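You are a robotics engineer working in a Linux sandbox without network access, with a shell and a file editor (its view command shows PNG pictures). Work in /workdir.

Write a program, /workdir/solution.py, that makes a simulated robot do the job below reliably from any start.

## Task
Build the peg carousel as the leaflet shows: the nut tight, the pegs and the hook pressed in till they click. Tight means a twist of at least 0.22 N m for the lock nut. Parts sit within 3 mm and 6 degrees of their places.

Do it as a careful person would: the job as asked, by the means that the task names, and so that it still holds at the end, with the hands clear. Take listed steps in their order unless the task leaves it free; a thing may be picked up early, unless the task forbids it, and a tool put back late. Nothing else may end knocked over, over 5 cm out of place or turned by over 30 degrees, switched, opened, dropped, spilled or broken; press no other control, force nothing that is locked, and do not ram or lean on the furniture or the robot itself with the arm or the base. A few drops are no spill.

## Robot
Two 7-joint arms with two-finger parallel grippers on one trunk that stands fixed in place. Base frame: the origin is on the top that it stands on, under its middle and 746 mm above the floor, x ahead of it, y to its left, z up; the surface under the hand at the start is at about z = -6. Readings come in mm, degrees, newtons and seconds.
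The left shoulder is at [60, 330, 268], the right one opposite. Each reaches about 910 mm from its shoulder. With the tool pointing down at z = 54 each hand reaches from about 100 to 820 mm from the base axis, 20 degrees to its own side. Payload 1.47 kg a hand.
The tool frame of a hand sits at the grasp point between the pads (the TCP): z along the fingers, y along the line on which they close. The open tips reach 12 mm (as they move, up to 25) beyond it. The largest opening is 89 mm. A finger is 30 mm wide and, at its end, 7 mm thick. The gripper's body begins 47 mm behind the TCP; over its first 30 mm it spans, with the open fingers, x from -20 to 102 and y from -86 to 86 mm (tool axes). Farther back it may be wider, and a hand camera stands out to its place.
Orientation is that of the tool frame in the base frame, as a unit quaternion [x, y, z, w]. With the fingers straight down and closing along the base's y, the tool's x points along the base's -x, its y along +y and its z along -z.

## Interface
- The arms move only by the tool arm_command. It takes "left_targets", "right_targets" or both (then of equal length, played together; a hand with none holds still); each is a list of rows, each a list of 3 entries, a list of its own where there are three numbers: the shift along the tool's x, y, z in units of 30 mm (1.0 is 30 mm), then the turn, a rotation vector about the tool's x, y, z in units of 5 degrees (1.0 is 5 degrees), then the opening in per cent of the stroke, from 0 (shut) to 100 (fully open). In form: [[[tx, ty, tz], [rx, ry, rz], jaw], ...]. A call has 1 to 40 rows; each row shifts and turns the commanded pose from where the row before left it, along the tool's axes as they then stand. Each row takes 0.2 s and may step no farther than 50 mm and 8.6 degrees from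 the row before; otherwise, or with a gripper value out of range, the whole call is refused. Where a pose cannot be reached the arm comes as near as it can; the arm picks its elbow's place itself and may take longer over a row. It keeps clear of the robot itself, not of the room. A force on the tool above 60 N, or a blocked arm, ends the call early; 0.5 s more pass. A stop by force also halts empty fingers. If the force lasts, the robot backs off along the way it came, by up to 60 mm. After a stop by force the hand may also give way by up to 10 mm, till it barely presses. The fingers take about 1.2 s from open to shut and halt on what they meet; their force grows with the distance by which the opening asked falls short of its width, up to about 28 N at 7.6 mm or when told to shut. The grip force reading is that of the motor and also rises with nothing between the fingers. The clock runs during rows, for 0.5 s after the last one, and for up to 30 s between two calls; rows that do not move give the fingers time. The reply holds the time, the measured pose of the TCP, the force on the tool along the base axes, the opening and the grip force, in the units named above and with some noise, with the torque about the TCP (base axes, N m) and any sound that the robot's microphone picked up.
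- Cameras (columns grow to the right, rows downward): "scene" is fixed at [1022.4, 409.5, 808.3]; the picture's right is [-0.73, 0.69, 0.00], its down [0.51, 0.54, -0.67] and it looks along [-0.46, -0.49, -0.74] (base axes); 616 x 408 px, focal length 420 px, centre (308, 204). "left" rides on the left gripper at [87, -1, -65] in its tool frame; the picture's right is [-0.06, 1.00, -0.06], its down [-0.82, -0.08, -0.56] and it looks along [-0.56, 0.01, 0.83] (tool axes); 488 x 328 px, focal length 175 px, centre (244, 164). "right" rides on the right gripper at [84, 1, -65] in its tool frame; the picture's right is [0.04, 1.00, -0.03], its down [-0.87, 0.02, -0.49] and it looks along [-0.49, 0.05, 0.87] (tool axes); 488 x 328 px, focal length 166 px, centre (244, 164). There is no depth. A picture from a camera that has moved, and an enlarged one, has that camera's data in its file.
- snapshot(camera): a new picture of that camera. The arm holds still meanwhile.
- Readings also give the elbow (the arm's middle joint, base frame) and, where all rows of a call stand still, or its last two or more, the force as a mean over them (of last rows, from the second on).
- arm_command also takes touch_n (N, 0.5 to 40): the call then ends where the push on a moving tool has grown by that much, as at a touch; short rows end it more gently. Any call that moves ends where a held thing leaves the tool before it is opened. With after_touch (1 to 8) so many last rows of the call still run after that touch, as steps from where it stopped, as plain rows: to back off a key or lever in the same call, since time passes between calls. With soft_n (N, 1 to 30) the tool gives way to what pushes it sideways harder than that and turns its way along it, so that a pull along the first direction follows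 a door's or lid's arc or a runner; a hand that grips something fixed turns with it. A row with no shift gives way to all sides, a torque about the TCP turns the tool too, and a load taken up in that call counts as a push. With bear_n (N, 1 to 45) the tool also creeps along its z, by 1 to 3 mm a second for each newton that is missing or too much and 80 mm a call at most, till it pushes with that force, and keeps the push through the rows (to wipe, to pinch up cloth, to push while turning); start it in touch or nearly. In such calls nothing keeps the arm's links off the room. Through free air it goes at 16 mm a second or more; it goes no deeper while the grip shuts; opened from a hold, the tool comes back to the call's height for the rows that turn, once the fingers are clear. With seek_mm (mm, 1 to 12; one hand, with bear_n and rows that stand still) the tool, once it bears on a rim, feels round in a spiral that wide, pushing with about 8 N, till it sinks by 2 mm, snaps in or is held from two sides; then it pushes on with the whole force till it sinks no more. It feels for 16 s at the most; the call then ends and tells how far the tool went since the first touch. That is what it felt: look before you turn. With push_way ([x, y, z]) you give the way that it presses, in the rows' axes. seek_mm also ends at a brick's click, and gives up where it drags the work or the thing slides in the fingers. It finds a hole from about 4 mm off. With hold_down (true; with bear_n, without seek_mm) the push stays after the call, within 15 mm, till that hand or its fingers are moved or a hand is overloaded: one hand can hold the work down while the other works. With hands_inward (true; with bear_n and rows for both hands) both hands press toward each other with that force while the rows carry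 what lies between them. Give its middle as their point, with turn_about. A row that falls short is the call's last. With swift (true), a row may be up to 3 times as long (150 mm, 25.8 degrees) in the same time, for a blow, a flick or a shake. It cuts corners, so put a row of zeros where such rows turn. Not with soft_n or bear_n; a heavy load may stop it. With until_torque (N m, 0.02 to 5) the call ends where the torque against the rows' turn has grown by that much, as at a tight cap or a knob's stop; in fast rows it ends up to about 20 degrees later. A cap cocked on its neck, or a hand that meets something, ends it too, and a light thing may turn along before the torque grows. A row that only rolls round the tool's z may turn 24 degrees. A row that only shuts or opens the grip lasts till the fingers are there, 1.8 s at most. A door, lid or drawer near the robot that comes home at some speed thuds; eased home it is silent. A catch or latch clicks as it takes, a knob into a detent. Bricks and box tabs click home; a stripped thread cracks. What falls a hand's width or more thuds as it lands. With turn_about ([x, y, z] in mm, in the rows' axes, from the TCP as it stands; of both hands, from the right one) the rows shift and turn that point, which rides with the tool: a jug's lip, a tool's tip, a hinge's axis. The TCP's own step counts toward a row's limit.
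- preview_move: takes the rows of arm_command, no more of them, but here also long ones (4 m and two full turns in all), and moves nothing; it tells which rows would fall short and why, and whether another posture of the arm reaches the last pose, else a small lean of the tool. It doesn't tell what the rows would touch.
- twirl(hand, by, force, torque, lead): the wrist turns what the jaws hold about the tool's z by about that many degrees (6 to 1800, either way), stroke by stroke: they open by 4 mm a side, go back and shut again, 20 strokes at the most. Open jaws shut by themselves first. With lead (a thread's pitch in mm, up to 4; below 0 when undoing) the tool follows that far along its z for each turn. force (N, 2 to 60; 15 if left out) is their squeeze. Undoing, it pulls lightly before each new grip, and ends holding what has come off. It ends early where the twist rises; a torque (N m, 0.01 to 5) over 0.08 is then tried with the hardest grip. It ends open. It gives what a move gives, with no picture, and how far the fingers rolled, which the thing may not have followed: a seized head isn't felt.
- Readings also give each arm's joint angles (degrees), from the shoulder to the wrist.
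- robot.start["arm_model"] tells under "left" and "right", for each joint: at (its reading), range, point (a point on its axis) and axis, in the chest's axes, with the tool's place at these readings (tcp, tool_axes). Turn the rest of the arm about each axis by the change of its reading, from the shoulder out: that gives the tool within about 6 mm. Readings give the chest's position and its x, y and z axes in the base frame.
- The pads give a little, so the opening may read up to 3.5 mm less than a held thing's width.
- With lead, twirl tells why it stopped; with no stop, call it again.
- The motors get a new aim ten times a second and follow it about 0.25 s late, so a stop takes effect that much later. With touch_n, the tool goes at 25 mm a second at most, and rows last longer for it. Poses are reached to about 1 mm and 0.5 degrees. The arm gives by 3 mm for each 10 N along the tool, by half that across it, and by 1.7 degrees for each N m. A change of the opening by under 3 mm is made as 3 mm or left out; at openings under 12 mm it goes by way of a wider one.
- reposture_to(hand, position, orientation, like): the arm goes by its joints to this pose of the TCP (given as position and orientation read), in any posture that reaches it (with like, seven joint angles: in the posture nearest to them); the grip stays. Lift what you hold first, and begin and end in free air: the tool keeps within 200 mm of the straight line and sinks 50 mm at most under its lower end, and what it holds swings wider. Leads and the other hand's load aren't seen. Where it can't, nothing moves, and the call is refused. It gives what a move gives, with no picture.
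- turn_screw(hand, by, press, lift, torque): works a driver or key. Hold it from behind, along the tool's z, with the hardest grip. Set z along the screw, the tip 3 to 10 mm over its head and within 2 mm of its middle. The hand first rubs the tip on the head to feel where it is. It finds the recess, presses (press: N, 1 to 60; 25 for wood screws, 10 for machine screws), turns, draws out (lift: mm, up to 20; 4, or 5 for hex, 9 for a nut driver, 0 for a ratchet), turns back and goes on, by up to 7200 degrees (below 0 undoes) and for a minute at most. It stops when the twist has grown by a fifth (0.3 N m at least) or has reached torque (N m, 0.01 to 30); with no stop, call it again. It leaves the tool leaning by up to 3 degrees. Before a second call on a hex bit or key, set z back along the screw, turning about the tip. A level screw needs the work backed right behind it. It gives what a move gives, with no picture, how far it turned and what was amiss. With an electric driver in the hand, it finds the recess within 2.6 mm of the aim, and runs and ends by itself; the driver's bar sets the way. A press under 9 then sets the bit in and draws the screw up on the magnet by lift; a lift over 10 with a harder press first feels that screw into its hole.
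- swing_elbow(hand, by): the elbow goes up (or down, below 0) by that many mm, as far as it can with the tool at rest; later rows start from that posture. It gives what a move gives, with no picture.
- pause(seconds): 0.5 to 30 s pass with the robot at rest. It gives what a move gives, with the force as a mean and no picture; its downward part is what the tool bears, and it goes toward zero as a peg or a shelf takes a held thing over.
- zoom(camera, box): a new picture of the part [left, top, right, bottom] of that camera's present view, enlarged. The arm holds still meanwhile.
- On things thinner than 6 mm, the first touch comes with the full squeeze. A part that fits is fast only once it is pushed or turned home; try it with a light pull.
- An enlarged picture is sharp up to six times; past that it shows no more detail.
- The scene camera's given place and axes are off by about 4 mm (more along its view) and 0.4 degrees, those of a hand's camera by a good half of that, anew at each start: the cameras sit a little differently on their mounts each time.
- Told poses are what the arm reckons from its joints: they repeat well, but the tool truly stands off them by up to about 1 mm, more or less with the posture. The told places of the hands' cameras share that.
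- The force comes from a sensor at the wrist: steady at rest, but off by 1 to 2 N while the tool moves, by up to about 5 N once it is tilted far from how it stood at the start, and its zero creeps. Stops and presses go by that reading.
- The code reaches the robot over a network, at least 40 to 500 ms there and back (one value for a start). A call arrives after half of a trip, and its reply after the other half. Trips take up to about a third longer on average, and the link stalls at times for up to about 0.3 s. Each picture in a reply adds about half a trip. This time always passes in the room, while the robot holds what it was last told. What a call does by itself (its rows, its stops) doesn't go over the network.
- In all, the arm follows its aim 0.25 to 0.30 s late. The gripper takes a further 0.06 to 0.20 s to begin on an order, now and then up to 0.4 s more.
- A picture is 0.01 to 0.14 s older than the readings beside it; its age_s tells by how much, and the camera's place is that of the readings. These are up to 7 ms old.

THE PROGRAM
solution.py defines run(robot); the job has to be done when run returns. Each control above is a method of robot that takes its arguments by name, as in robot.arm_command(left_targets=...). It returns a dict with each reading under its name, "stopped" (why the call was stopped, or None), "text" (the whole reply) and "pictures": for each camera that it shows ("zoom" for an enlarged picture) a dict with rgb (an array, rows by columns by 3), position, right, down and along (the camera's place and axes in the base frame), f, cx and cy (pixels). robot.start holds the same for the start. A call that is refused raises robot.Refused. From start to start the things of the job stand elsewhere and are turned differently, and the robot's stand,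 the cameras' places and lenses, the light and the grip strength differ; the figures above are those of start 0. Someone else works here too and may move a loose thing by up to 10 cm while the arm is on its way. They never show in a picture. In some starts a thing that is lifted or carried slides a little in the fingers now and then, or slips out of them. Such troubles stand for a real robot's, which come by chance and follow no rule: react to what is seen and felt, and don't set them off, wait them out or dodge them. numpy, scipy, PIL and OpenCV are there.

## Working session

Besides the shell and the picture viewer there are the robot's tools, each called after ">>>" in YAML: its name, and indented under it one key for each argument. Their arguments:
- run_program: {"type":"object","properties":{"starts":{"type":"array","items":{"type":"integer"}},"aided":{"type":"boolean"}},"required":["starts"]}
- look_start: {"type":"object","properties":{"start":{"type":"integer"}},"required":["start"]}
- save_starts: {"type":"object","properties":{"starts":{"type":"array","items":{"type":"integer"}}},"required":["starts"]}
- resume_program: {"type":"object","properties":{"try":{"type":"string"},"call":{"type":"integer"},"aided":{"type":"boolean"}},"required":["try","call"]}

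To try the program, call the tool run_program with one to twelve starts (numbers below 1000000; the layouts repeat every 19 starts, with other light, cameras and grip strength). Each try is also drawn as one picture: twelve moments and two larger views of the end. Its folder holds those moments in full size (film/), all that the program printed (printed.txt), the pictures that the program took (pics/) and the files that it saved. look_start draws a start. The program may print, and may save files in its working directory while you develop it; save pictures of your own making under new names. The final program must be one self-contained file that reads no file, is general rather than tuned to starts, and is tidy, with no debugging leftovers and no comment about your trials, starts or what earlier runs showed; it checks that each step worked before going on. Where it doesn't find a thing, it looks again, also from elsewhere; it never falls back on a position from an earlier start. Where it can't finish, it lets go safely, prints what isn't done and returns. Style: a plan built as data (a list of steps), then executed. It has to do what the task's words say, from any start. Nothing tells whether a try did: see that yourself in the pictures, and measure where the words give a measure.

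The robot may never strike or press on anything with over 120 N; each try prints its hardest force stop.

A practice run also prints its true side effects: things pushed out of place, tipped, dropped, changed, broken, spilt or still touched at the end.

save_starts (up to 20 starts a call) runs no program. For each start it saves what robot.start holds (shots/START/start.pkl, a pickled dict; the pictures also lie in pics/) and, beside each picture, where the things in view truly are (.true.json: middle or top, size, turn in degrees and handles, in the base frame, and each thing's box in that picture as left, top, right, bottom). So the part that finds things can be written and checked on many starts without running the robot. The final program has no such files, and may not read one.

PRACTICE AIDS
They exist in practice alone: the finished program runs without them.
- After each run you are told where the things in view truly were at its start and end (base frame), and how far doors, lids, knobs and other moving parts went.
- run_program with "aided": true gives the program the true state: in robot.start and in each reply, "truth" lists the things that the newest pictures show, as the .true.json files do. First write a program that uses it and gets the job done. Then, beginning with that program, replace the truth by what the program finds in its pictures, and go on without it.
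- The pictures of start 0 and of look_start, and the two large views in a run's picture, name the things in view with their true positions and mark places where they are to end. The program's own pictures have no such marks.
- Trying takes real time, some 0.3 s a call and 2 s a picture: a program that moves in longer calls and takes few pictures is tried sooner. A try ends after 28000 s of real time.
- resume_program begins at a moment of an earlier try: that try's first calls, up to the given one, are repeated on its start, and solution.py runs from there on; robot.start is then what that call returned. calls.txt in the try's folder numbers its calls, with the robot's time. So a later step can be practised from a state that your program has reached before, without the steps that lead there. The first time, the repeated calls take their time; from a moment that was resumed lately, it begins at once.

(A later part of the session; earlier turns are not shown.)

```bash
cd /workdir && wc -l src/*.py
```

```text
   145 src/a_base.py
   171 src/b_shapes.py
   198 src/c_photo.py
   156 src/d_parts.py
   180 src/e_find.py
   238 src/f_hand.py
   135 src/g_scene.py
   463 src/h_plan.py
   559 src/i_cell.py
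    60 src/j_run.py
  2305 total
```

```bash
cd /workdir && cat src/i_cell.py
```

```text
# ---------------------------------------------------------------- the robot at work

# Areas of the board, as ranges of x and y: its two halves, and the nooks in which a part can hide.
HALVES = (((-30, 420), (-205, 240)), ((-460, 30), (-205, 240)))
NOOKS = (((-140, 140), (-140, 140)), ((140, 360), (-110, 30)), ((140, 360), (40, 210)))
NUT_STROKE = 240
TIGHT, TWIST = 0.22, 0.4   # the least twist for the nut, and the one aimed at (N m)
TAPS = [shift(x, y) for x, y in ((0, 0), (1.1, 0), (-0.6, 1), (-0.6, -1), (0.6, 1), (-1.1, 0), (0.6, -1), (0, 0))]
WIGGLE = [angle * np.eye(6)[axis] for axis in (4, 3, 5, 4) for angle in (2, 0, -2, -2, 0, 2)]


class Cell:
    """Both hands, and what they can do."""

    def __init__(self, robot):
        self.link = Link(robot)
        self.hands = [Hand(self.link, side) for side in ("left", "right")]
        self.scene = self.planner = None
        self.expected = sum(kind.count for kind in KINDS)

    def set_board(self, board):
        """Begins the scene. Until the table has been surveyed, the room over it and round the leaflet is kept clear."""
        leaflet = glimpse_leaflet(board, self.link.robot.start["pictures"]["scene"])
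        self.scene = Scene(board, [box(900, 900, (TABLE_TOP, 0)).at(board)]
                           + [leaflet.at(pose(x * board[:3, 0])) for x in (-15, 15)])
        self.planner = Planner(self.scene, self.hands)
        for hand in self.hands:
            hand.walls = BEYOND.at(board)

    # ------------------------------------------------------------ moving

    def travel(self, hand, goal):
        """Takes a hand to a pose in free air; if need be, by steps aside and by way of the air over the hub or its post."""
        hand.leave()
        hand.aim, overhead = goal, pose(self.scene.board[:3, 3] + (0, 0, 170), goal[:3, :3])
        if self.swing(hand, goal):
            return
        post = self.planner.post(hand)
        for _ in range(5):
            if self.swing(hand, overhead) or self.swing(hand, post):
                break
            hand.move(self.planner.sidestep(hand), touch_n=5)
        if not (self.swing(hand, goal) or self.swing(hand, post) and self.swing(hand, goal)):
            raise Trouble(f"the {hand.side} arm has no free way")

    def swing(self, hand, goal):
        """Swings an arm to a pose; tells whether there was a way."""
        if norm(untwist(inv(hand.pose) @ goal)) > 12:
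            route = self.planner.route(hand, goal)
            if route is None:
                return False
            hand.settle(route[0], 6)
            hand.jump(*route[1:])
        hand.settle(goal, 3)
        return True

    def retire(self, hand):
        """Takes a hand to its post. If it has no straight way there, the other goes to its own first."""
        other, post = self.planner.other(hand), self.planner.post(hand)
        hand.leave()
        if not self.swing(hand, post):
            self.swing(other, self.planner.post(other))
        self.travel(hand, post)

    def come_in(self, hand):
        """Brings a hand in that is near or past the table's end; from past it, high over what may stand there."""
        board = self.scene.board
        here = inv(board) @ hand.pose
        x, y, z = here[:3, 3]
        if x > 500:
            hand.open(0)
            over = [(700, z, 0, 0), (700, max(z, 400), 10, 0), (680, 530, 30, 0), (470, 520, 20, 40)]
            for x, z, tilt, yaw in over if x > 595 else [(480, z, 0, 0)]:
                hand.settle(board @ shift(x, y, z) @ turn(y=-tilt) @ turn(z=-yaw) @ pose(axes=here[:3, :3]), 6, touch_n=6)

    def make_way(self, hand):
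        self.retire(self.planner.other(hand))

    def stand_clear(self):
        for hand in self.hands:
            hand.leave()
        for hand in sorted(self.hands, key=lambda hand: -hand.sign * hand.pose[1, 3]):
            self.retire(hand)

    # ------------------------------------------------------------ looking

    def find_hub(self):
        """Looks for the hub's white top, from where the hands are and then from farther out."""
        middle = np.array([550, 0, -6 - TABLE_TOP])
        for ahead, hand in product((0, 70, 70), self.hands):
            if hand.sign * hand.pose[1, 3] < 420:
                hand.settle(shift(ahead, 0.3 * ahead * hand.sign) @ hand.pose, 3)
            photo = hand.photograph(middle[None], margin=1000)
            quality, board = spot_hub(photo, middle, 380, 2, range(60, 120, 10))
            note(1, 'hub spotted', quality, board[:3, 3])
            if quality > 0.78:
                self.set_board(board)
                self.come_in(self.hands[0])
                return self.stand_clear()
        raise Trouble("the hub is not in view")

    def calibrate(self):
        """Fits the hub's pose, and the errors of both cameras and both arms, to pictures from many sides."""
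        near, sightings = self.scene.hub[:3, 3], []
        for k, hand in enumerate(self.hands):
            outward, whites = heading(near - hand.shoulder), []
            views = [hand.facing(near, distance, outward + hand.sign * azimuth, polar)
                     for distance, azimuth, polar in ((230, 120, 55), (180, 110, 20), (230, 0, -15), (180, -110, 20))]
            for view in views + [self.planner.post(hand)]:
                if np.isfinite(hand.effort(view, self.scene.things())[0]):
                    self.travel(hand, view)
                    photo = hand.photograph(near[None], margin=55)
                    T, white, quality = measure_hub(photo, near)
                    note(2, 'sighting', quality)
                    if quality > 0.75:
                        sightings.append((k, photo.T, inv(photo.T) @ T))
                        whites.append(white)
            if len(whites) < 3:
                raise Trouble(f"the {hand.side} camera does not show the hub clearly")
            hand.white = np.median(whites, 0)

        def unpack(x):
            return pose(x[:3]) @ turn(z=x[3]), [(pose(v[:3]), twist(v[3:])) for v in x[4:].reshape(2, 9)]

        def misfit(x):
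            board, errors = unpack(x)
            left = np.array([untwist(inv(board) @ errors[k][0] @ camera @ errors[k][1] @ seen)
                             for k, camera, seen in sightings])
            left[:, 5] = wrap(left[:, 5], 60)
            return np.r_[(left / (0.4, 0.4, 0.4, 0.5, 0.5, 0.15)).ravel(),
                         x[4:] / np.tile((0.5, 0.5, 0.5, 2, 2, 6, 0.25, 0.25, 0.25), 2)]

        first = sightings[0][1] @ sightings[0][2]
        fit = least_squares(misfit, np.r_[first[:3, 3], heading(first[:, 0]), np.zeros(18)])
        note(1, 'calibrated', fit.x, fit.fun.std())
        board, errors = unpack(fit.x)
        self.set_board(board)
        for hand, error in zip(self.hands, errors):
            hand.arm_error, hand.camera_error = error

    def look(self, hand, points, distance, count, tiles=1):
        """Photos of the points from several sides."""
        self.make_way(hand)
        hand.leave()
        hand.open(STROKE)
        photos = []
        for _ in range(3 * count):
            try:
                self.travel(hand, self.planner.vantage(hand, points, distance, photos))
            except Trouble:
                note(1, 'TROUBLE vantage')
                hand.shunned += [hand.aim] * 3
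                continue
            photos.append(hand.photograph(points, tiles, 25))
            if len(photos) == count:
                return photos
        raise Trouble(f"the {hand.side} hand has too few places to look from")

    def watch(self, points):
        """A photo of the points by each hand, from where it is."""
        return [hand.photograph(points).behind(self.planner.other(hand).shape) for hand in self.hands]

    def inspect(self):
        self.scene.inspect(self.watch(np.concatenate([arm.skin for arm in self.scene.arms.values()])))

    def survey(self, *areas):
        """Looks over areas of the board, checks the loose parts known there and finds the others."""
        scene, albums, is_first = self.scene, [], len(areas) > 1
        for area in areas:
            low, high = np.transpose(area)
            hand, size = self.hands[int(sum(area[0]) < 0)], norm(high - low)
            floor = apply(scene.board, lattice(*np.linspace(low + 25, high - 25, 15).T, [MAT_TOP + 8]))
            albums.append(self.look(hand, floor[scene.jig.distance(floor) > 2], 130 + 0.4 * size, 4, 1 + int(size > 400)))
            if hand.wood is None:
                hand.white, hand.wood = learn_palette(scene.board, [photo.behind(scene.jig) for photo in albums[-1]])
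            for photo in albums[-1]:
                photo.white, photo.wood = hand.white, hand.wood
        if is_first:
            photos = sum(albums, [])
            scene.furniture = [find_leaflet(scene.board, photos)]
            scene.furniture += find_cloth(scene.board, [photo.behind(scene.solids) for photo in photos])
        for area, photos in zip(areas, albums):
            region = box(*area, 200).at(scene.board)
            for part in [part for part in scene.loose if region.distance(part.middle) < 0]:
                scene.confirm(part, photos)
            photos = [photo.behind(scene.things(*scene.loose)) for photo in photos]
            note(1, 'survey', area, keep=(area, photos, scene))
            scene.loose += find_racked(scene.board, photos, scene.parts)
            for kind in (HOOK, ARM, YELLOW, RED, NUT):
                scene.loose += search(kind, scene, area, photos)
        note(1, 'found', [sum(part.kind is kind for part in scene.parts) for kind in KINDS])

    def survey_round(self, part):
        x, y, _ = apply(inv(self.scene.board), part.middle)
        self.survey(((x - 140, x + 140), np.clip((y - 140, y + 140), *HALVES[0][1])))

    def take_stock(self, kind):
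        """Searches on as long as a part has gone missing or none of this kind is at hand."""
        scene = self.scene
        for area in NOOKS + HALVES:
            if len(scene.parts) < self.expected or not any(part.kind is kind for part in scene.loose):
                self.survey(area)
        self.expected = len(scene.parts)

    def follow(self, part, photos, **options):
        """Updates a loose part's pose and tells how it has changed."""
        before = part.T
        if not self.scene.confirm(part, photos, **options):
            self.survey_round(part)
            raise Trouble(f"the {part.kind.name} is no longer where it was seen")
        return part.T @ inv(before)

    def examine(self, part):
        """Takes a close look at a part that lies about."""
        if not part.racked:
            self.follow(part, self.look(self.planner.by_side(part)[0], part.skin[::4], 210, 2))

    def check_seat(self, part, spoke):
        """Tells whether a part sits in its seat, and if so counts it as built in."""
        scene, kind = self.scene, part.kind
        photos = self.watch(np.r_[part.skin, scene.hub_corners])
        T = scene.refit(part, photos, slack=(2, 2, 4, 3, 3, 4), shape=kind.top)
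        if T is None or abs(T[2, 3] - part.T[2, 3]) > 4:
            return False
        scene.built[kind, spoke], part.racked = part, True
        scene.inspect(photos)
        return True

    def check_grip(self, hand, photos):
        """Measures how the load lies in the fingers."""
        load, tool = hand.load, hand.pose
        play = 5 if load.pinch.is_round else 1
        T = self.scene.refit(Part(load.kind, tool @ load.T), photos, slack=(5, 0.6, 5, play, 15, play),
                             reaches=(9, 7, 5, 3, 2, 1.5, 1), pivot=tool @ pose((load.T @ load.pinch.frame)[:3, 3]))
        if T is None:
            raise Trouble(f"the {load.kind.name} does not lie in the fingers as it was taken")
        load.T = inv(tool) @ T

    # ------------------------------------------------------------ handling

    def take(self, part, reach):
        """Picks a loose part up, and returns the hand that holds it."""
        hand, middle = reach.hand, part.middle
        note(1, 'take', part.kind.name, apply(inv(self.scene.board), middle), hand.side, 'cost', reach.cost, 'w', reach.load.pinch.width, reach.opening, 'tilt', arccos(-reach.way[-1][2, 2]), len(reach.way), len(reach.exit), truth=part)
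        part.misses += 1
        self.make_way(hand)
        self.travel(hand, reach.way[0])
        hand.open(reach.opening)
        change = self.follow(part, [hand.photograph(part.skin)], slack=(4, 4, 0.05, 0.05, 0.05, 6), pivot=pose(middle))
        if norm(part.middle - middle) > 5:
            raise Trouble(f"the {part.kind.name} has been moved")
        hand.enter(change @ reach.way)
        hand.grasp(part, reach.load.pinch)
        self.scene.loose.remove(part)
        hand.exit = list(change @ reach.exit)
        hand.leave()
        return hand

    def fetch(self, part, seat):
        """Looks at a part and picks it up, after many misses with any grip; if it lies badly, frees it instead."""
        self.examine(part)
        reach = self.planner.pick(part, seat if part.misses < 4 else None)
        if reach is None or (part.misses > 2 and not part.racked):
            part.misses = 0 if reach else part.misses + 1
            self.free(part)
        return self.take(part, reach)

    def free(self, part):
        """Does one thing toward getting at a part: lays a neighbour aside, or rakes the part into the open."""
        planner, name = self.planner, part.kind.name
        neighbour = planner.in_the_way(part, Planner.pick)
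        raking = None if neighbour else planner.raking(part)
        if raking:
            self.rake(part, *raking)
            raise Trouble(f"the {name} had to be raked out first")
        neighbour = neighbour or planner.in_the_way(part, Planner.raking)
        if neighbour is None:
            raise Trouble(f"the fingers cannot get at the {name}")
        self.examine(neighbour)
        reach = planner.pick(neighbour)
        if reach:
            self.put_down(self.take(neighbour, reach))
        raise Trouble(f"a {neighbour.kind.name} lay in the way of the {name}")

    def rake(self, part, hand, reach, on_top, way):
        """Draws a part along with the shut fingers, or with an arm borrowed from the hub."""
        note(1, 'rake', part.kind.name, hand.side, bool(reach), on_top, (inv(self.scene.board) @ way)[2:, :3, 3])
        if reach:
            arm = self.scene.built.pop(LAST_ARM)
            self.scene.loose.append(arm)
            self.take(arm, reach)
            self.check_grip(hand, self.watch(apply(hand.pose, hand.load.skin)))
            way = way @ reach.load.T @ inv(hand.load.T)
        self.make_way(hand)
        self.travel(hand, way[0])
        if not reach:
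            hand.open(0)
        hand.enter(way[:4])
        if on_top:
            hand.move(shift(z=-6) @ hand.pose, touch_n=3)
            hand.move(shift(z=-2.5) @ hand.pose)
        hand.move(way[4] @ inv(way[3]) @ hand.pose, touch_n=8 if on_top else 6)
        hand.exit[0] = way[1] @ inv(way[4]) @ hand.pose
        hand.leave()
        if reach:
            self.put_down(hand)
        self.survey_round(part)

    def hand_over(self, giver, seat):
        """Passes the load to the other hand, which takes it so that it can seat it."""
        load, meeting = giver.load, self.planner.meeting(giver, giver.load, seat)
        if meeting is None:
            raise Trouble(f"the {load.kind.name} has to be taken anew")
        place, reach = meeting
        taker, planned = reach.hand, Part(load.kind, place @ load.T)
        note(1, 'handover', apply(inv(self.scene.board), place[:3, 3]), place[:3, 2], reach.way[0][:3, 2], reach.cost)
        self.travel(giver, place)
        taker.open(reach.opening)
        self.travel(taker, reach.way[0])
        self.check_grip(giver, self.watch(planned.skin))
        part = Part(load.kind, giver.pose @ load.T)
        way = part.T @ inv(planned.T) @ reach.way
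        if (room(giver.shape, way, reach.opening).min() < 0
                or taker.arm_room(self.scene.things(), taker.chain.follow(taker.joints, way)).min() < 1):
            raise Trouble(f"the {load.kind.name} has slid too far to be passed on")
        taker.enter(way)
        taker.grasp(part, reach.load.pinch)
        giver.open(load.pinch.width + OPENINGS[0])
        taker.exit, giver.exit = [], [giver.pose @ shift(z=-STANDOFF)]
        giver.leave()
        return taker

    def put_down(self, hand):
        """Lays the load on a free spot of the mat."""
        hand.leave()
        self.make_way(hand)
        load, tool = hand.load, self.planner.resting(hand, hand.load)
        self.travel(hand, shift(z=20) @ tool @ shift(z=-STANDOFF))
        hand.exit = [hand.pose]
        if not hand.move(shift(z=8) @ tool, touch_n=3):
            hand.move(shift(z=-1) @ tool, touch_n=3)
        self.scene.loose.append(Part(load.kind, hand.pose @ load.T))
        hand.open(load.pinch.width + OPENINGS[0])
        hand.leave()

    def insert(self, hand, spoke):
        """Lowers the load into its seat and lets it go."""
        scene, load, kind = self.scene, hand.load, hand.load.kind
        place = self.planner.seating(hand, load, scene.seat(kind, spoke))
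        if place is None:
            raise Trouble(f"the {kind.name} cannot be seated as it is held")
        spin, clicks = inv(scene.seat(kind, spoke)) @ place, self.link.clicks

        def above(height):
            return shift(z=height) @ scene.seat(kind, spoke) @ spin @ inv(load.T)

        def height():
            return (hand.pose @ load.T - scene.seat(kind, spoke))[2, 3]

        self.make_way(hand)
        self.travel(hand, above(kind.entry + 36))
        hand.move(above(kind.entry + 18), touch_n=5)
        photos = self.watch(np.r_[apply(hand.pose, load.skin), apply(place, kind.skin), scene.hub_corners])
        self.check_grip(hand, photos)
        scene.inspect([photo.behind(load.bulk.at(hand.pose)) for photo in photos])
        hand.exit = [above(max(kind.entry, 15) + HOVER)]
        for aside in TAPS:
            hand.settle(aside @ above(kind.entry + 3), 0.35, touch_n=4)
            hand.move(aside @ above(-0.5), touch_n=4)
            note(1, 'lowered', height(), (hand.pose @ load.T - scene.seat(kind, spoke))[:2, 3], hand.reading('contact_force'))
            if height() < 0.6 * kind.entry:
                break
        down = (-hand.pose[2, :3]).tolist()
        if height() > 2:
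            hand.play(np.zeros((5, 6)), bear_n=9, push_way=down, **({"seek_mm": 3} if height() > 0.6 * kind.entry else {}))
            note(1, 'sought', height(), (hand.pose @ load.T - scene.seat(kind, spoke))[:2, 3])
        if 2 < height() < kind.entry - 4:
            hand.play(WIGGLE, bear_n=14, push_way=down)
            note(1, 'wiggled', height(), (hand.pose @ load.T - scene.seat(kind, spoke))[:2, 3])
        if height() > 4:
            raise Trouble(f"the {kind.name} does not go into its seat")
        hand.open(load.pinch.width + RELEASE)
        hand.leave()
        if not self.check_seat(Part(kind, scene.seat(kind, spoke) @ spin, clicked=self.link.clicks > clicks), spoke):
            raise Trouble(f"the {kind.name} does not sit in its seat")

    # ------------------------------------------------------------ the steps of the job

    def place(self, kind, spoke=0):
        """Fetches a part and sets it into its seat, unless it is there already."""
        scene = self.scene
        if len(scene.parts) < self.expected and (kind, spoke) not in scene.built:
            self.stand_clear()
            self.check_seat(Part(kind, scene.seat(kind, spoke)), spoke)
        if (kind, spoke) in scene.built:
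            return
        self.take_stock(kind)
        wanted, seat = [part for part in scene.loose if part.kind is kind], scene.seat(kind, spoke)
        if not wanted:
            raise Trouble(f"no {kind.name} is to be seen")
        hand = self.fetch(self.planner.easiest(wanted), seat)
        if self.planner.seating(hand, hand.load, seat) is None:
            hand = self.hand_over(hand, seat)
        self.insert(hand, spoke)

    def clear_gap(self):
        """Lays aside the parts that the last arm would shut in between its end and the rack."""
        scene = self.scene
        arm = Part(ARM, scene.seat(*LAST_ARM) @ shift(3, 0, 3))
        for part in list(scene.loose):
            if part.kind is not ARM and not part.racked and arm.bulk.distance(part.skin, 80).min() < 80:
                if not self.planner.without(scene.loose, arm).pick(part):
                    self.put_down(self.fetch(part, None))

    def uncover(self):
        """Frees the parts that lie too far under the rack for the fingers, while an arm can still serve as a rake."""
        scene = self.scene
        self.place(*LAST_ARM)
        self.take_stock(NUT)
        for part in scene.loose:
            if not part.racked and scene.jig.distance(part.skin + (0, 0, 48)).min() < 0:
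                self.examine(part)
                if self.planner.is_trapped(part):
                    self.free(part)

    def tighten(self):
        """One hand keeps the carousel from turning while the other screws the nut down and twists it tight."""
        scene, nut = self.scene, self.scene.built[NUT, 0]
        hand, middle, astride = self.planner.screwing()
        helper = self.planner.other(hand)
        note(1, 'screwing', hand.side, arccos(-astride[2, 2]), apply(inv(scene.board), astride[:3, 3]))
        self.make_way(hand)
        self.travel(hand, shift(z=HOVER) @ middle @ turn(z=-NUT_STROKE / 2))
        self.travel(helper, astride @ shift(z=-STANDOFF))
        helper.open(38)
        helper.enter([helper.pose, astride])
        helper.open(CAGED)
        hand.exit, felt = [hand.pose], [0]
        left = (nut.T[2, 3] - scene.hub[2, 3] - NUT_HOME) / LEAD * 360
        while max(felt) < TWIST and len(felt) < 4 and left > -1400:
            start = middle @ turn(z=-NUT_STROKE / 2)
            hand.open(46)
            hand.roll(-NUT_STROKE / 2 - untwist(inv(middle) @ hand.pose)[5], 24)
            hand.settle(start, 1, touch_n=5)
            zero = hand.reading("torque")[2]
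            hand.open(0)
            if abs(hand.width - 35) > 3:
                raise Trouble("the fingers do not hold the nut by its knob")
            if hand.roll(NUT_STROKE, 24 if left > 2 * NUT_STROKE else 6, bear_n=3, until_torque=0.12):
                felt.append(hand.wrench(TWIST, zero))
            left -= NUT_STROKE
            middle[2, 3] = hand.pose[2, 3]
            note(1, 'stroke', left, middle[2, 3] - scene.hub[2, 3] - 5 - tip(36), helper.reading('contact_force'))
        hand.open(46)
        helper.open(38)
        hand.exit = [shift(z=HOVER) @ hand.pose]
        self.stand_clear()
        photos = self.watch(apply(scene.hub, lattice((-120, 120), (-120, 120), [0])))
        nut.T = scene.hub @ shift(z=NUT_HOME + 1)
        scene.inspect(photos)
        T = scene.refit(nut, photos, slack=(1, 1, 6, 0.1, 0.1, 0.1))
        if T is not None:
            nut.T = T
        if max(felt) < 1.15 * TIGHT or nut.T[2, 3] - scene.hub[2, 3] > NUT_HOME + 2:
            raise Trouble("the nut is not down and tight")

    def press(self, kind, spoke=0):
        """Presses a part in with the fingertips till it clicks. Outer pegs would tip the carousel: it is held down."""
        scene, part = self.scene, self.scene.built[kind, spoke]
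        if part.clicked:
            return
        stands = self.planner.pressing(part, [scene.built[YELLOW, (spoke + k) % 6] for k in (2, 3, 4) if kind is RED])
        if len(stands) == 1:
            self.make_way(stands[0][0])
        else:
            self.stand_clear()
        planned = [rest.T for _, rest, _ in stands]
        for hand, _, tool in stands:
            self.travel(hand, shift(z=HOVER + 45 * (kind is HOOK)) @ tool)
            hand.open(22 * (kind is HOOK))
        self.inspect()
        clicks = self.link.clicks
        for (hand, rest, tool), before in zip(stands, planned):
            tool = pose(rest.T[:3, 3] - before[:3, 3]) @ tool
            hand.rest_on(tool, 14 * (rest is not part))
        for force in (16, 28, 40):
            hand.move(pose(45 * hand.plumb) @ hand.pose, touch_n=force)
            note(1, 'pressed', force, (hand.pose - tool)[:3, 3], [h.reading('contact_force') for h in self.hands])
            part.clicked = self.link.clicks > clicks
            if part.clicked:
                break
        hand.open(22 * (kind is HOOK))
        for hand, _, _ in reversed(stands):
            hand.leave()
        if not part.clicked:
            raise Trouble(f"the {kind.name} did not click")

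    def turn_back(self, spoke):
        """Turns the carousel by an arm's end, till the hub stands in its cup as it did before the nut took it along."""
        scene, arm = self.scene, self.scene.arms[spoke]
        self.stand_clear()
        self.inspect()
        if abs(scene.turned) < 0.8:
            return
        (idle, _, _), astride = self.planner.straightening(spoke)
        hand = self.planner.other(idle)
        hand.open(ASTRIDE)
        self.travel(hand, arm.T @ astride @ shift(z=-STANDOFF))
        hand.enter([hand.pose, arm.T @ astride])
        hand.open(CAGED)
        note(1, 'turn back', scene.turned)
        scene.turn_carousel(-scene.turned - 0.5 * np.sign(scene.turned))   # the eye has play between the fingers
        hand.settle(arm.T @ astride, 0.4, touch_n=5)
        hand.exit = [hand.pose @ shift(z=-STANDOFF)]
        hand.open(ASTRIDE)
        self.stand_clear()
        self.inspect()
        note(1, 'turned back', scene.turned, np.array([scene.askew(k) for k in range(6)]))
        if abs(scene.turned) > 1.5:
            raise Trouble("the carousel is not yet turned back")

    def straighten(self, spoke):
        """Sets an arm straight in its socket: the fingers shut where its end belongs, while the hub is held down."""
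        scene = self.scene
        self.stand_clear()
        self.inspect()
        if scene.askew(spoke) < 1:
            return
        (holder, _, tool), astride = self.planner.straightening(spoke)
        hand = self.planner.other(holder)
        holder.open(0)
        hand.open(ASTRIDE)
        self.travel(hand, scene.seat(ARM, spoke) @ astride @ shift(z=-STANDOFF))
        self.travel(holder, shift(z=HOVER) @ tool)
        holder.rest_on(tool, 18)
        self.inspect()
        note(1, 'straighten', spoke, hand.side, arccos(-astride[2, 2]), heading(scene.hub[:, 0]), np.array([scene.askew(k) for k in range(6)]))
        hand.enter([hand.pose, scene.seat(ARM, spoke) @ astride])
        hand.open(0)
        hand.open(ASTRIDE)
        scene.arms[spoke].T = scene.seat(ARM, spoke)
        self.stand_clear()
        self.inspect()
        note(1, 'straightened', heading(scene.hub[:, 0]), np.array([scene.askew(k) for k in range(6)]))
        if scene.askew(spoke) > 1.5:
            raise Trouble("the arm is not yet straight")

    def recover(self):
        """After a trouble: both hands back to free air, and empty."""
        for hand in sorted(self.hands, key=lambda hand: hand.load is not None):
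            hand.shunned.append(hand.aim)
            if hand.load is None and hand.jaw == 0 and hand.width > 2:
                hand.open(hand.width + OPENINGS[0])
            hand.leave()
        for hand in self.hands:
            if hand.load:
                self.put_down(hand)
```

```bash
cd /workdir && cat src/f_hand.py
```

```text
# ---------------------------------------------------------------- one hand

class Link:
    """The robot, its latest readings and the number of clicks heard so far."""

    def __init__(self, robot):
        self.robot, self.readings, self.clicks = robot, robot.start, 0

    def call(self, name, **arguments):
        try:
            reply = getattr(self.robot, name)(**arguments)
        except self.robot.Refused as reason:
            raise Trouble(f"{name} was refused: {reason}") from None
        if "left_position" in reply:
            self.readings = reply
        self.clicks += any(sound in str(reply.get("heard")) for sound in ("snap", "click"))
        return reply


class Hand:
    """One arm with its gripper and camera.

    load is the part held, with its pose in the tool's frame; exit lists the poses that lead back to free air.
    aim is the pose that it last set out for; shunned lists the aims that ended in a trouble.
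    """

    def __init__(self, link, side):
        self.link, self.side, self.sign = link, side, 1 if side == "left" else -1
        self.chain = Chain(link.readings, side)
        self.shoulder = self.chain.points[0]
        self.first = link.readings["pictures"][side]
        self.mount = inv(self.chain.tool) @ camera_pose(self.first)
        self.arm_error, self.camera_error = np.eye(4), np.eye(4)
        self.white, self.wood = np.full(3, 230.0), None
        self.jaw, self.load, self.exit, self.walls = 100.0, None, [], NOTHING
        self.aim, self.shunned = self.pose, []

    def reading(self, name):
        return np.array(self.link.readings[f"{self.side}_{name}"], float)

    @property
    def pose(self):
        return self.arm_error @ read_pose(self.link.readings, self.side)

    @property
    def width(self):
        return int(round(float(self.reading("gripper_width"))))

    @property
    def joints(self):
        return np.radians(self.reading("joint angles"))

    @property
    def shape(self):
        return self.shape_at(self.pose, self.joints)

    @property
    def plumb(self):
        """The way to push for a force straight down: under load the arm gives way outward."""
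        inward = (self.shoulder - self.pose[:3, 3]) * (1, 1, 0)
        return 0.27 * inward / norm(inward) - (0, 0, 0.96)

    def shape_at(self, tool, joints):
        limbs = (disc(45, 40).at(pose(point)) for point in self.limbs(joints[None])[0])
        return union(union(PALM, fingers(self.width)).at(tool), *limbs)

    def limbs(self, Q):
        """The middles of the balls that fill the arm, for each posture."""
        _, points, axes = self.chain.forward(Q)
        joint, along, far, across, out = LIMBS.T
        return points[:, joint] + self.sign * (out[:, None] * axes[:, across] - far[:, None] * axes[:, along])

    def arm_room(self, obstacles, Q):
        """How near the arm comes to the obstacles. The shoulder's ball cannot dodge them and counts less."""
        limbs = self.limbs(Q)
        gaps = obstacles.distance(limbs, LIMB + 30) - LIMB
        gaps[:, 0] = 9 + gaps[:, 0] / 5
        return np.minimum(gaps, 2 + (self.walls.distance(limbs, LIMB + 60) - LIMB) / 6).min(1)

    def postures(self, tools, obstacles):
        """A posture for each tool pose, and the room that it leaves round the arm (none where it is out of reach)."""
        tools = np.reshape(tools, (-1, 4, 4))
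        best, gaps, tight = np.zeros((len(tools), 7)), np.full(len(tools), -np.inf), np.arange(len(tools))
        for swivel in (0, 0.5, -0.5, 0.9):
            Q, reached = self.chain.solve(tools[tight], swivel)
            found = np.where(reached, self.arm_room(obstacles, Q), -np.inf)
            better = found > gaps[tight] + 1.5
            best[tight[better]], gaps[tight[better]] = Q[better], found[better]
            tight = np.flatnonzero((gaps < 7) & (gaps > -50))
        from_base = norm(tools[:, :2] @ (0, 0, -100, 1) - self.shoulder[:2], axis=1)
        return best, np.minimum(gaps, (from_base - 160) / 5)

    def effort(self, tools, obstacles):
        """A cost of tool poses, for stretched joints and the way there; infinite where the arm cannot be."""
        Q, gaps = self.postures(tools, obstacles)
        base, shoulder, _, elbow, _, wrist, roll = np.degrees(Q).T
        stretch = [abs(base) - 75, abs(shoulder) - 62, 45 - elbow, elbow - 150, 1.5 * (25 - wrist), 0.6 * (abs(roll) - 135)]
        cost = np.maximum(stretch, 0).sum(0) / 15 + 3 * nearness(gaps, 8) + 0.25 * np.abs(Q - self.joints).max(1)
        for aim in self.shunned:
            cost += 3 * (norm((np.reshape(tools, (-1, 4, 4)) - aim) * (200, 200, 200, 1), axis=(1, 2)) < 110)
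        return np.where(gaps > 2, cost, np.inf)

    def checked(self, reply, may_stop=False):
        """Whether the call was stopped; a lost part or a stop that was not asked for is a trouble."""
        if self.load and self.width < 3:
            lost, self.load = self.load, None
            raise Trouble(f"the {lost.kind.name} slipped out of the fingers")
        if reply["stopped"] and not may_stop:
            raise Trouble(f"the {self.side} arm was stopped: {reply['stopped']}")
        return bool(reply["stopped"])

    def play(self, steps, **options):
        """Runs steps (shift and turn in the tool's axes)."""
        rows = [[(step[:3] / 30).tolist(), (step[3:] / 5).tolist(), self.jaw] for step in np.array(steps, float)]
        return self.checked(self.link.call("arm_command", **{self.side + "_targets": rows}, **options), bool(options))

    def move(self, goal, **options):
        """Goes straight to a pose; tells whether a touch ended the move."""
        way = untwist(inv(self.pose) @ goal)
        count = int(max(norm(way[:3]) / 40, norm(way[3:]) / 8)) + 1
        return self.play([np.r_[way[:3] @ twist(way * k / count)[:3, :3], way[3:]] / count for k in range(count)],
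                         **options)

    def settle(self, goal, within, **options):
        """Goes to a pose and corrects what the arm lags behind."""
        for count in range(4):
            way = untwist(inv(self.pose) @ goal)
            if max(norm(way[:3]), norm(way[3:])) < within:
                break
            if count > 1 and norm(way[:3]) > 12:
                raise Trouble(f"the {self.side} arm falls short")
            if self.move(goal if norm(way) > 3 else self.pose @ twist(0.7 * way), **options):
                return True
        return False

    def roll(self, angle, pace, **options):
        """Turns about the tool's z, by at most so many degrees a row."""
        count = int(np.ceil(abs(angle) / pace))
        return count > 0 and self.play([(0, 0, 0, 0, 0, angle / count)] * count, **options)

    def wrench(self, torque, zero):
        """Turns on in small steps till this twist (N m) lasts for two of them; returns the greatest twist that did."""
        felt = [0, 0]
        while len(felt) < 30 and min(felt[-2:]) < torque:
            self.roll(1.5, 1.5)
            felt.append(abs(self.reading("torque")[2] - zero))
        note(1, 'wrench', np.array(felt))
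        return max(map(min, felt, felt[1:]))

    def enter(self, way):
        """Feels along a way from free air to a grip."""
        self.settle(way[0], 1.5)
        for here, goal in zip(way, way[1:]):
            self.exit.insert(0, here)
            self.settle(goal, 0.6, touch_n=5)
            if norm(self.pose[:3, 3] - goal[:3, 3]) > 3:
                raise Trouble(f"the {self.side} hand met something on its way")

    def rest_on(self, tool, force):
        """Comes down and shuts the fingers till their tips touch a part; with a force, they then hold it down."""
        self.enter([self.pose, shift(z=2) @ tool])
        self.open(0)
        self.move(shift(z=-4) @ tool, touch_n=3)
        if force:
            self.play(np.zeros((3, 6)), bear_n=force, hold_down=True, push_way=(self.plumb @ tool[:3, :3]).tolist())

    def leave(self):
        """Goes back to free air."""
        while self.exit:
            goal = self.exit.pop(0)
            sideways = norm((goal - self.pose)[:2, 3]) > 10
            if self.settle(goal, 4, touch_n=7 if sideways else 14) and self.load:
                raise Trouble(f"the {self.load.kind.name} is caught")

    def jump(self, goal, joints, splits=2):
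        """Swings to a posture by the joints, in two halves if the robot does not take it as one."""
        half = (self.joints + joints) / 2
        between, told = self.chain.forward(half[None])[0][0], inv(self.arm_error) @ goal
        try:
            reply = self.link.call("reposture_to", hand=self.side, position=told[:3, 3].tolist(),
                                   orientation=Rotation.from_matrix(told[:3, :3]).as_quat().tolist(),
                                   like=np.degrees(joints).tolist())
        except Trouble:
            note(1, 'split', np.degrees(self.joints), np.degrees(joints), self.pose[:3, 3], between[:3, 3], goal[:3, 3])
            if not splits:
                raise
            self.jump(between, half, splits - 1)
            self.jump(goal, joints, splits - 1)
        else:
            self.checked(reply)

    def open(self, width):
        self.load = None
        if abs(self.jaw * STROKE / 100 - width) > 1:
            self.jaw = float(min(100, 100 * width / STROKE))
            self.play([np.zeros(6)])

    def grasp(self, part, pinch):
        """Shuts the fingers on a part, and checks by their opening that they hold it as meant."""
        self.open(0)
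        if not -3.5 <= self.width - pinch.width <= (7 if pinch.is_round and pinch.width < 10 else 2.5):
            found = self.width
            self.open(max(found, pinch.width) + 10)
            raise Trouble(f"the fingers shut to {found} mm on the {part.kind.name}, not {pinch.width} mm")
        self.load = Part(part.kind, squared(inv(self.pose) @ part.T, pinch), pinch)

    def facing(self, point, distance, azimuth, polar, spin=0.0, gaze=20.0):
        """The tool pose whose camera sees a point from that direction, gaze degrees off the tool's z."""
        sight = pose(point) @ turn(z=azimuth) @ turn(y=polar) @ shift(z=distance) @ turn(x=180)
        return sight @ turn(z=spin) @ turn(y=gaze) @ pose(-self.mount[:3, 3])

    def view(self, tool):
        """The camera's whole view at a tool pose, with the fingers in it."""
        return Photo(self.first["rgb"], self.first["f"], (self.first["cx"], self.first["cy"]),
                     tool @ self.mount @ self.camera_error, screens=union(PALM[:1], fingers(self.width)).at(tool))

    def photograph(self, points, tiles=1, margin=15):
        """An enlarged picture that holds the points, put together from tiles by tiles pictures."""
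        view = self.view(self.pose)
        pixels, border = view.project(points), margin * view.scale(points)[:, None]
        pixels = np.clip(np.r_[pixels - border, pixels + border], 0, view.size)
        zoom = min(6.0, tiles * (view.size / (np.ptp(pixels, axis=0) + 1e-6)).min())
        tile = view.size / max(zoom, tiles + 0.02)
        corner = np.clip((pixels.min(0) + pixels.max(0) - tiles * tile) / 2, 0, view.size - tiles * tile - 1e-6)
        f, centre = view.f * view.size[0] / tile[0], (view.centre + 0.5 - corner) * view.size / tile
        pieces = []
        for row, column in product(range(tiles), repeat=2):
            low = corner + tile * (column, row)
            picture = self.link.call("zoom", camera=self.side, box=np.r_[low, low + tile].tolist())["pictures"]["zoom"]
            k = f / picture["f"]
            offset = centre - 0.5 - view.size * (column, row) - k * (np.array([picture["cx"], picture["cy"]]) - 0.5)
            pieces.append(cv2.warpAffine(picture["rgb"], np.c_[k * np.eye(2), offset], view.size.tolist(),
                                         borderMode=cv2.BORDER_REPLICATE))
        rgb = np.vstack([np.hstack(pieces[k:k + tiles]) for k in range(0, len(pieces), tiles)])
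        return Photo(rgb, f, centre, self.arm_error @ camera_pose(picture) @ self.camera_error,
                     self.white, self.wood, view.screens)
```

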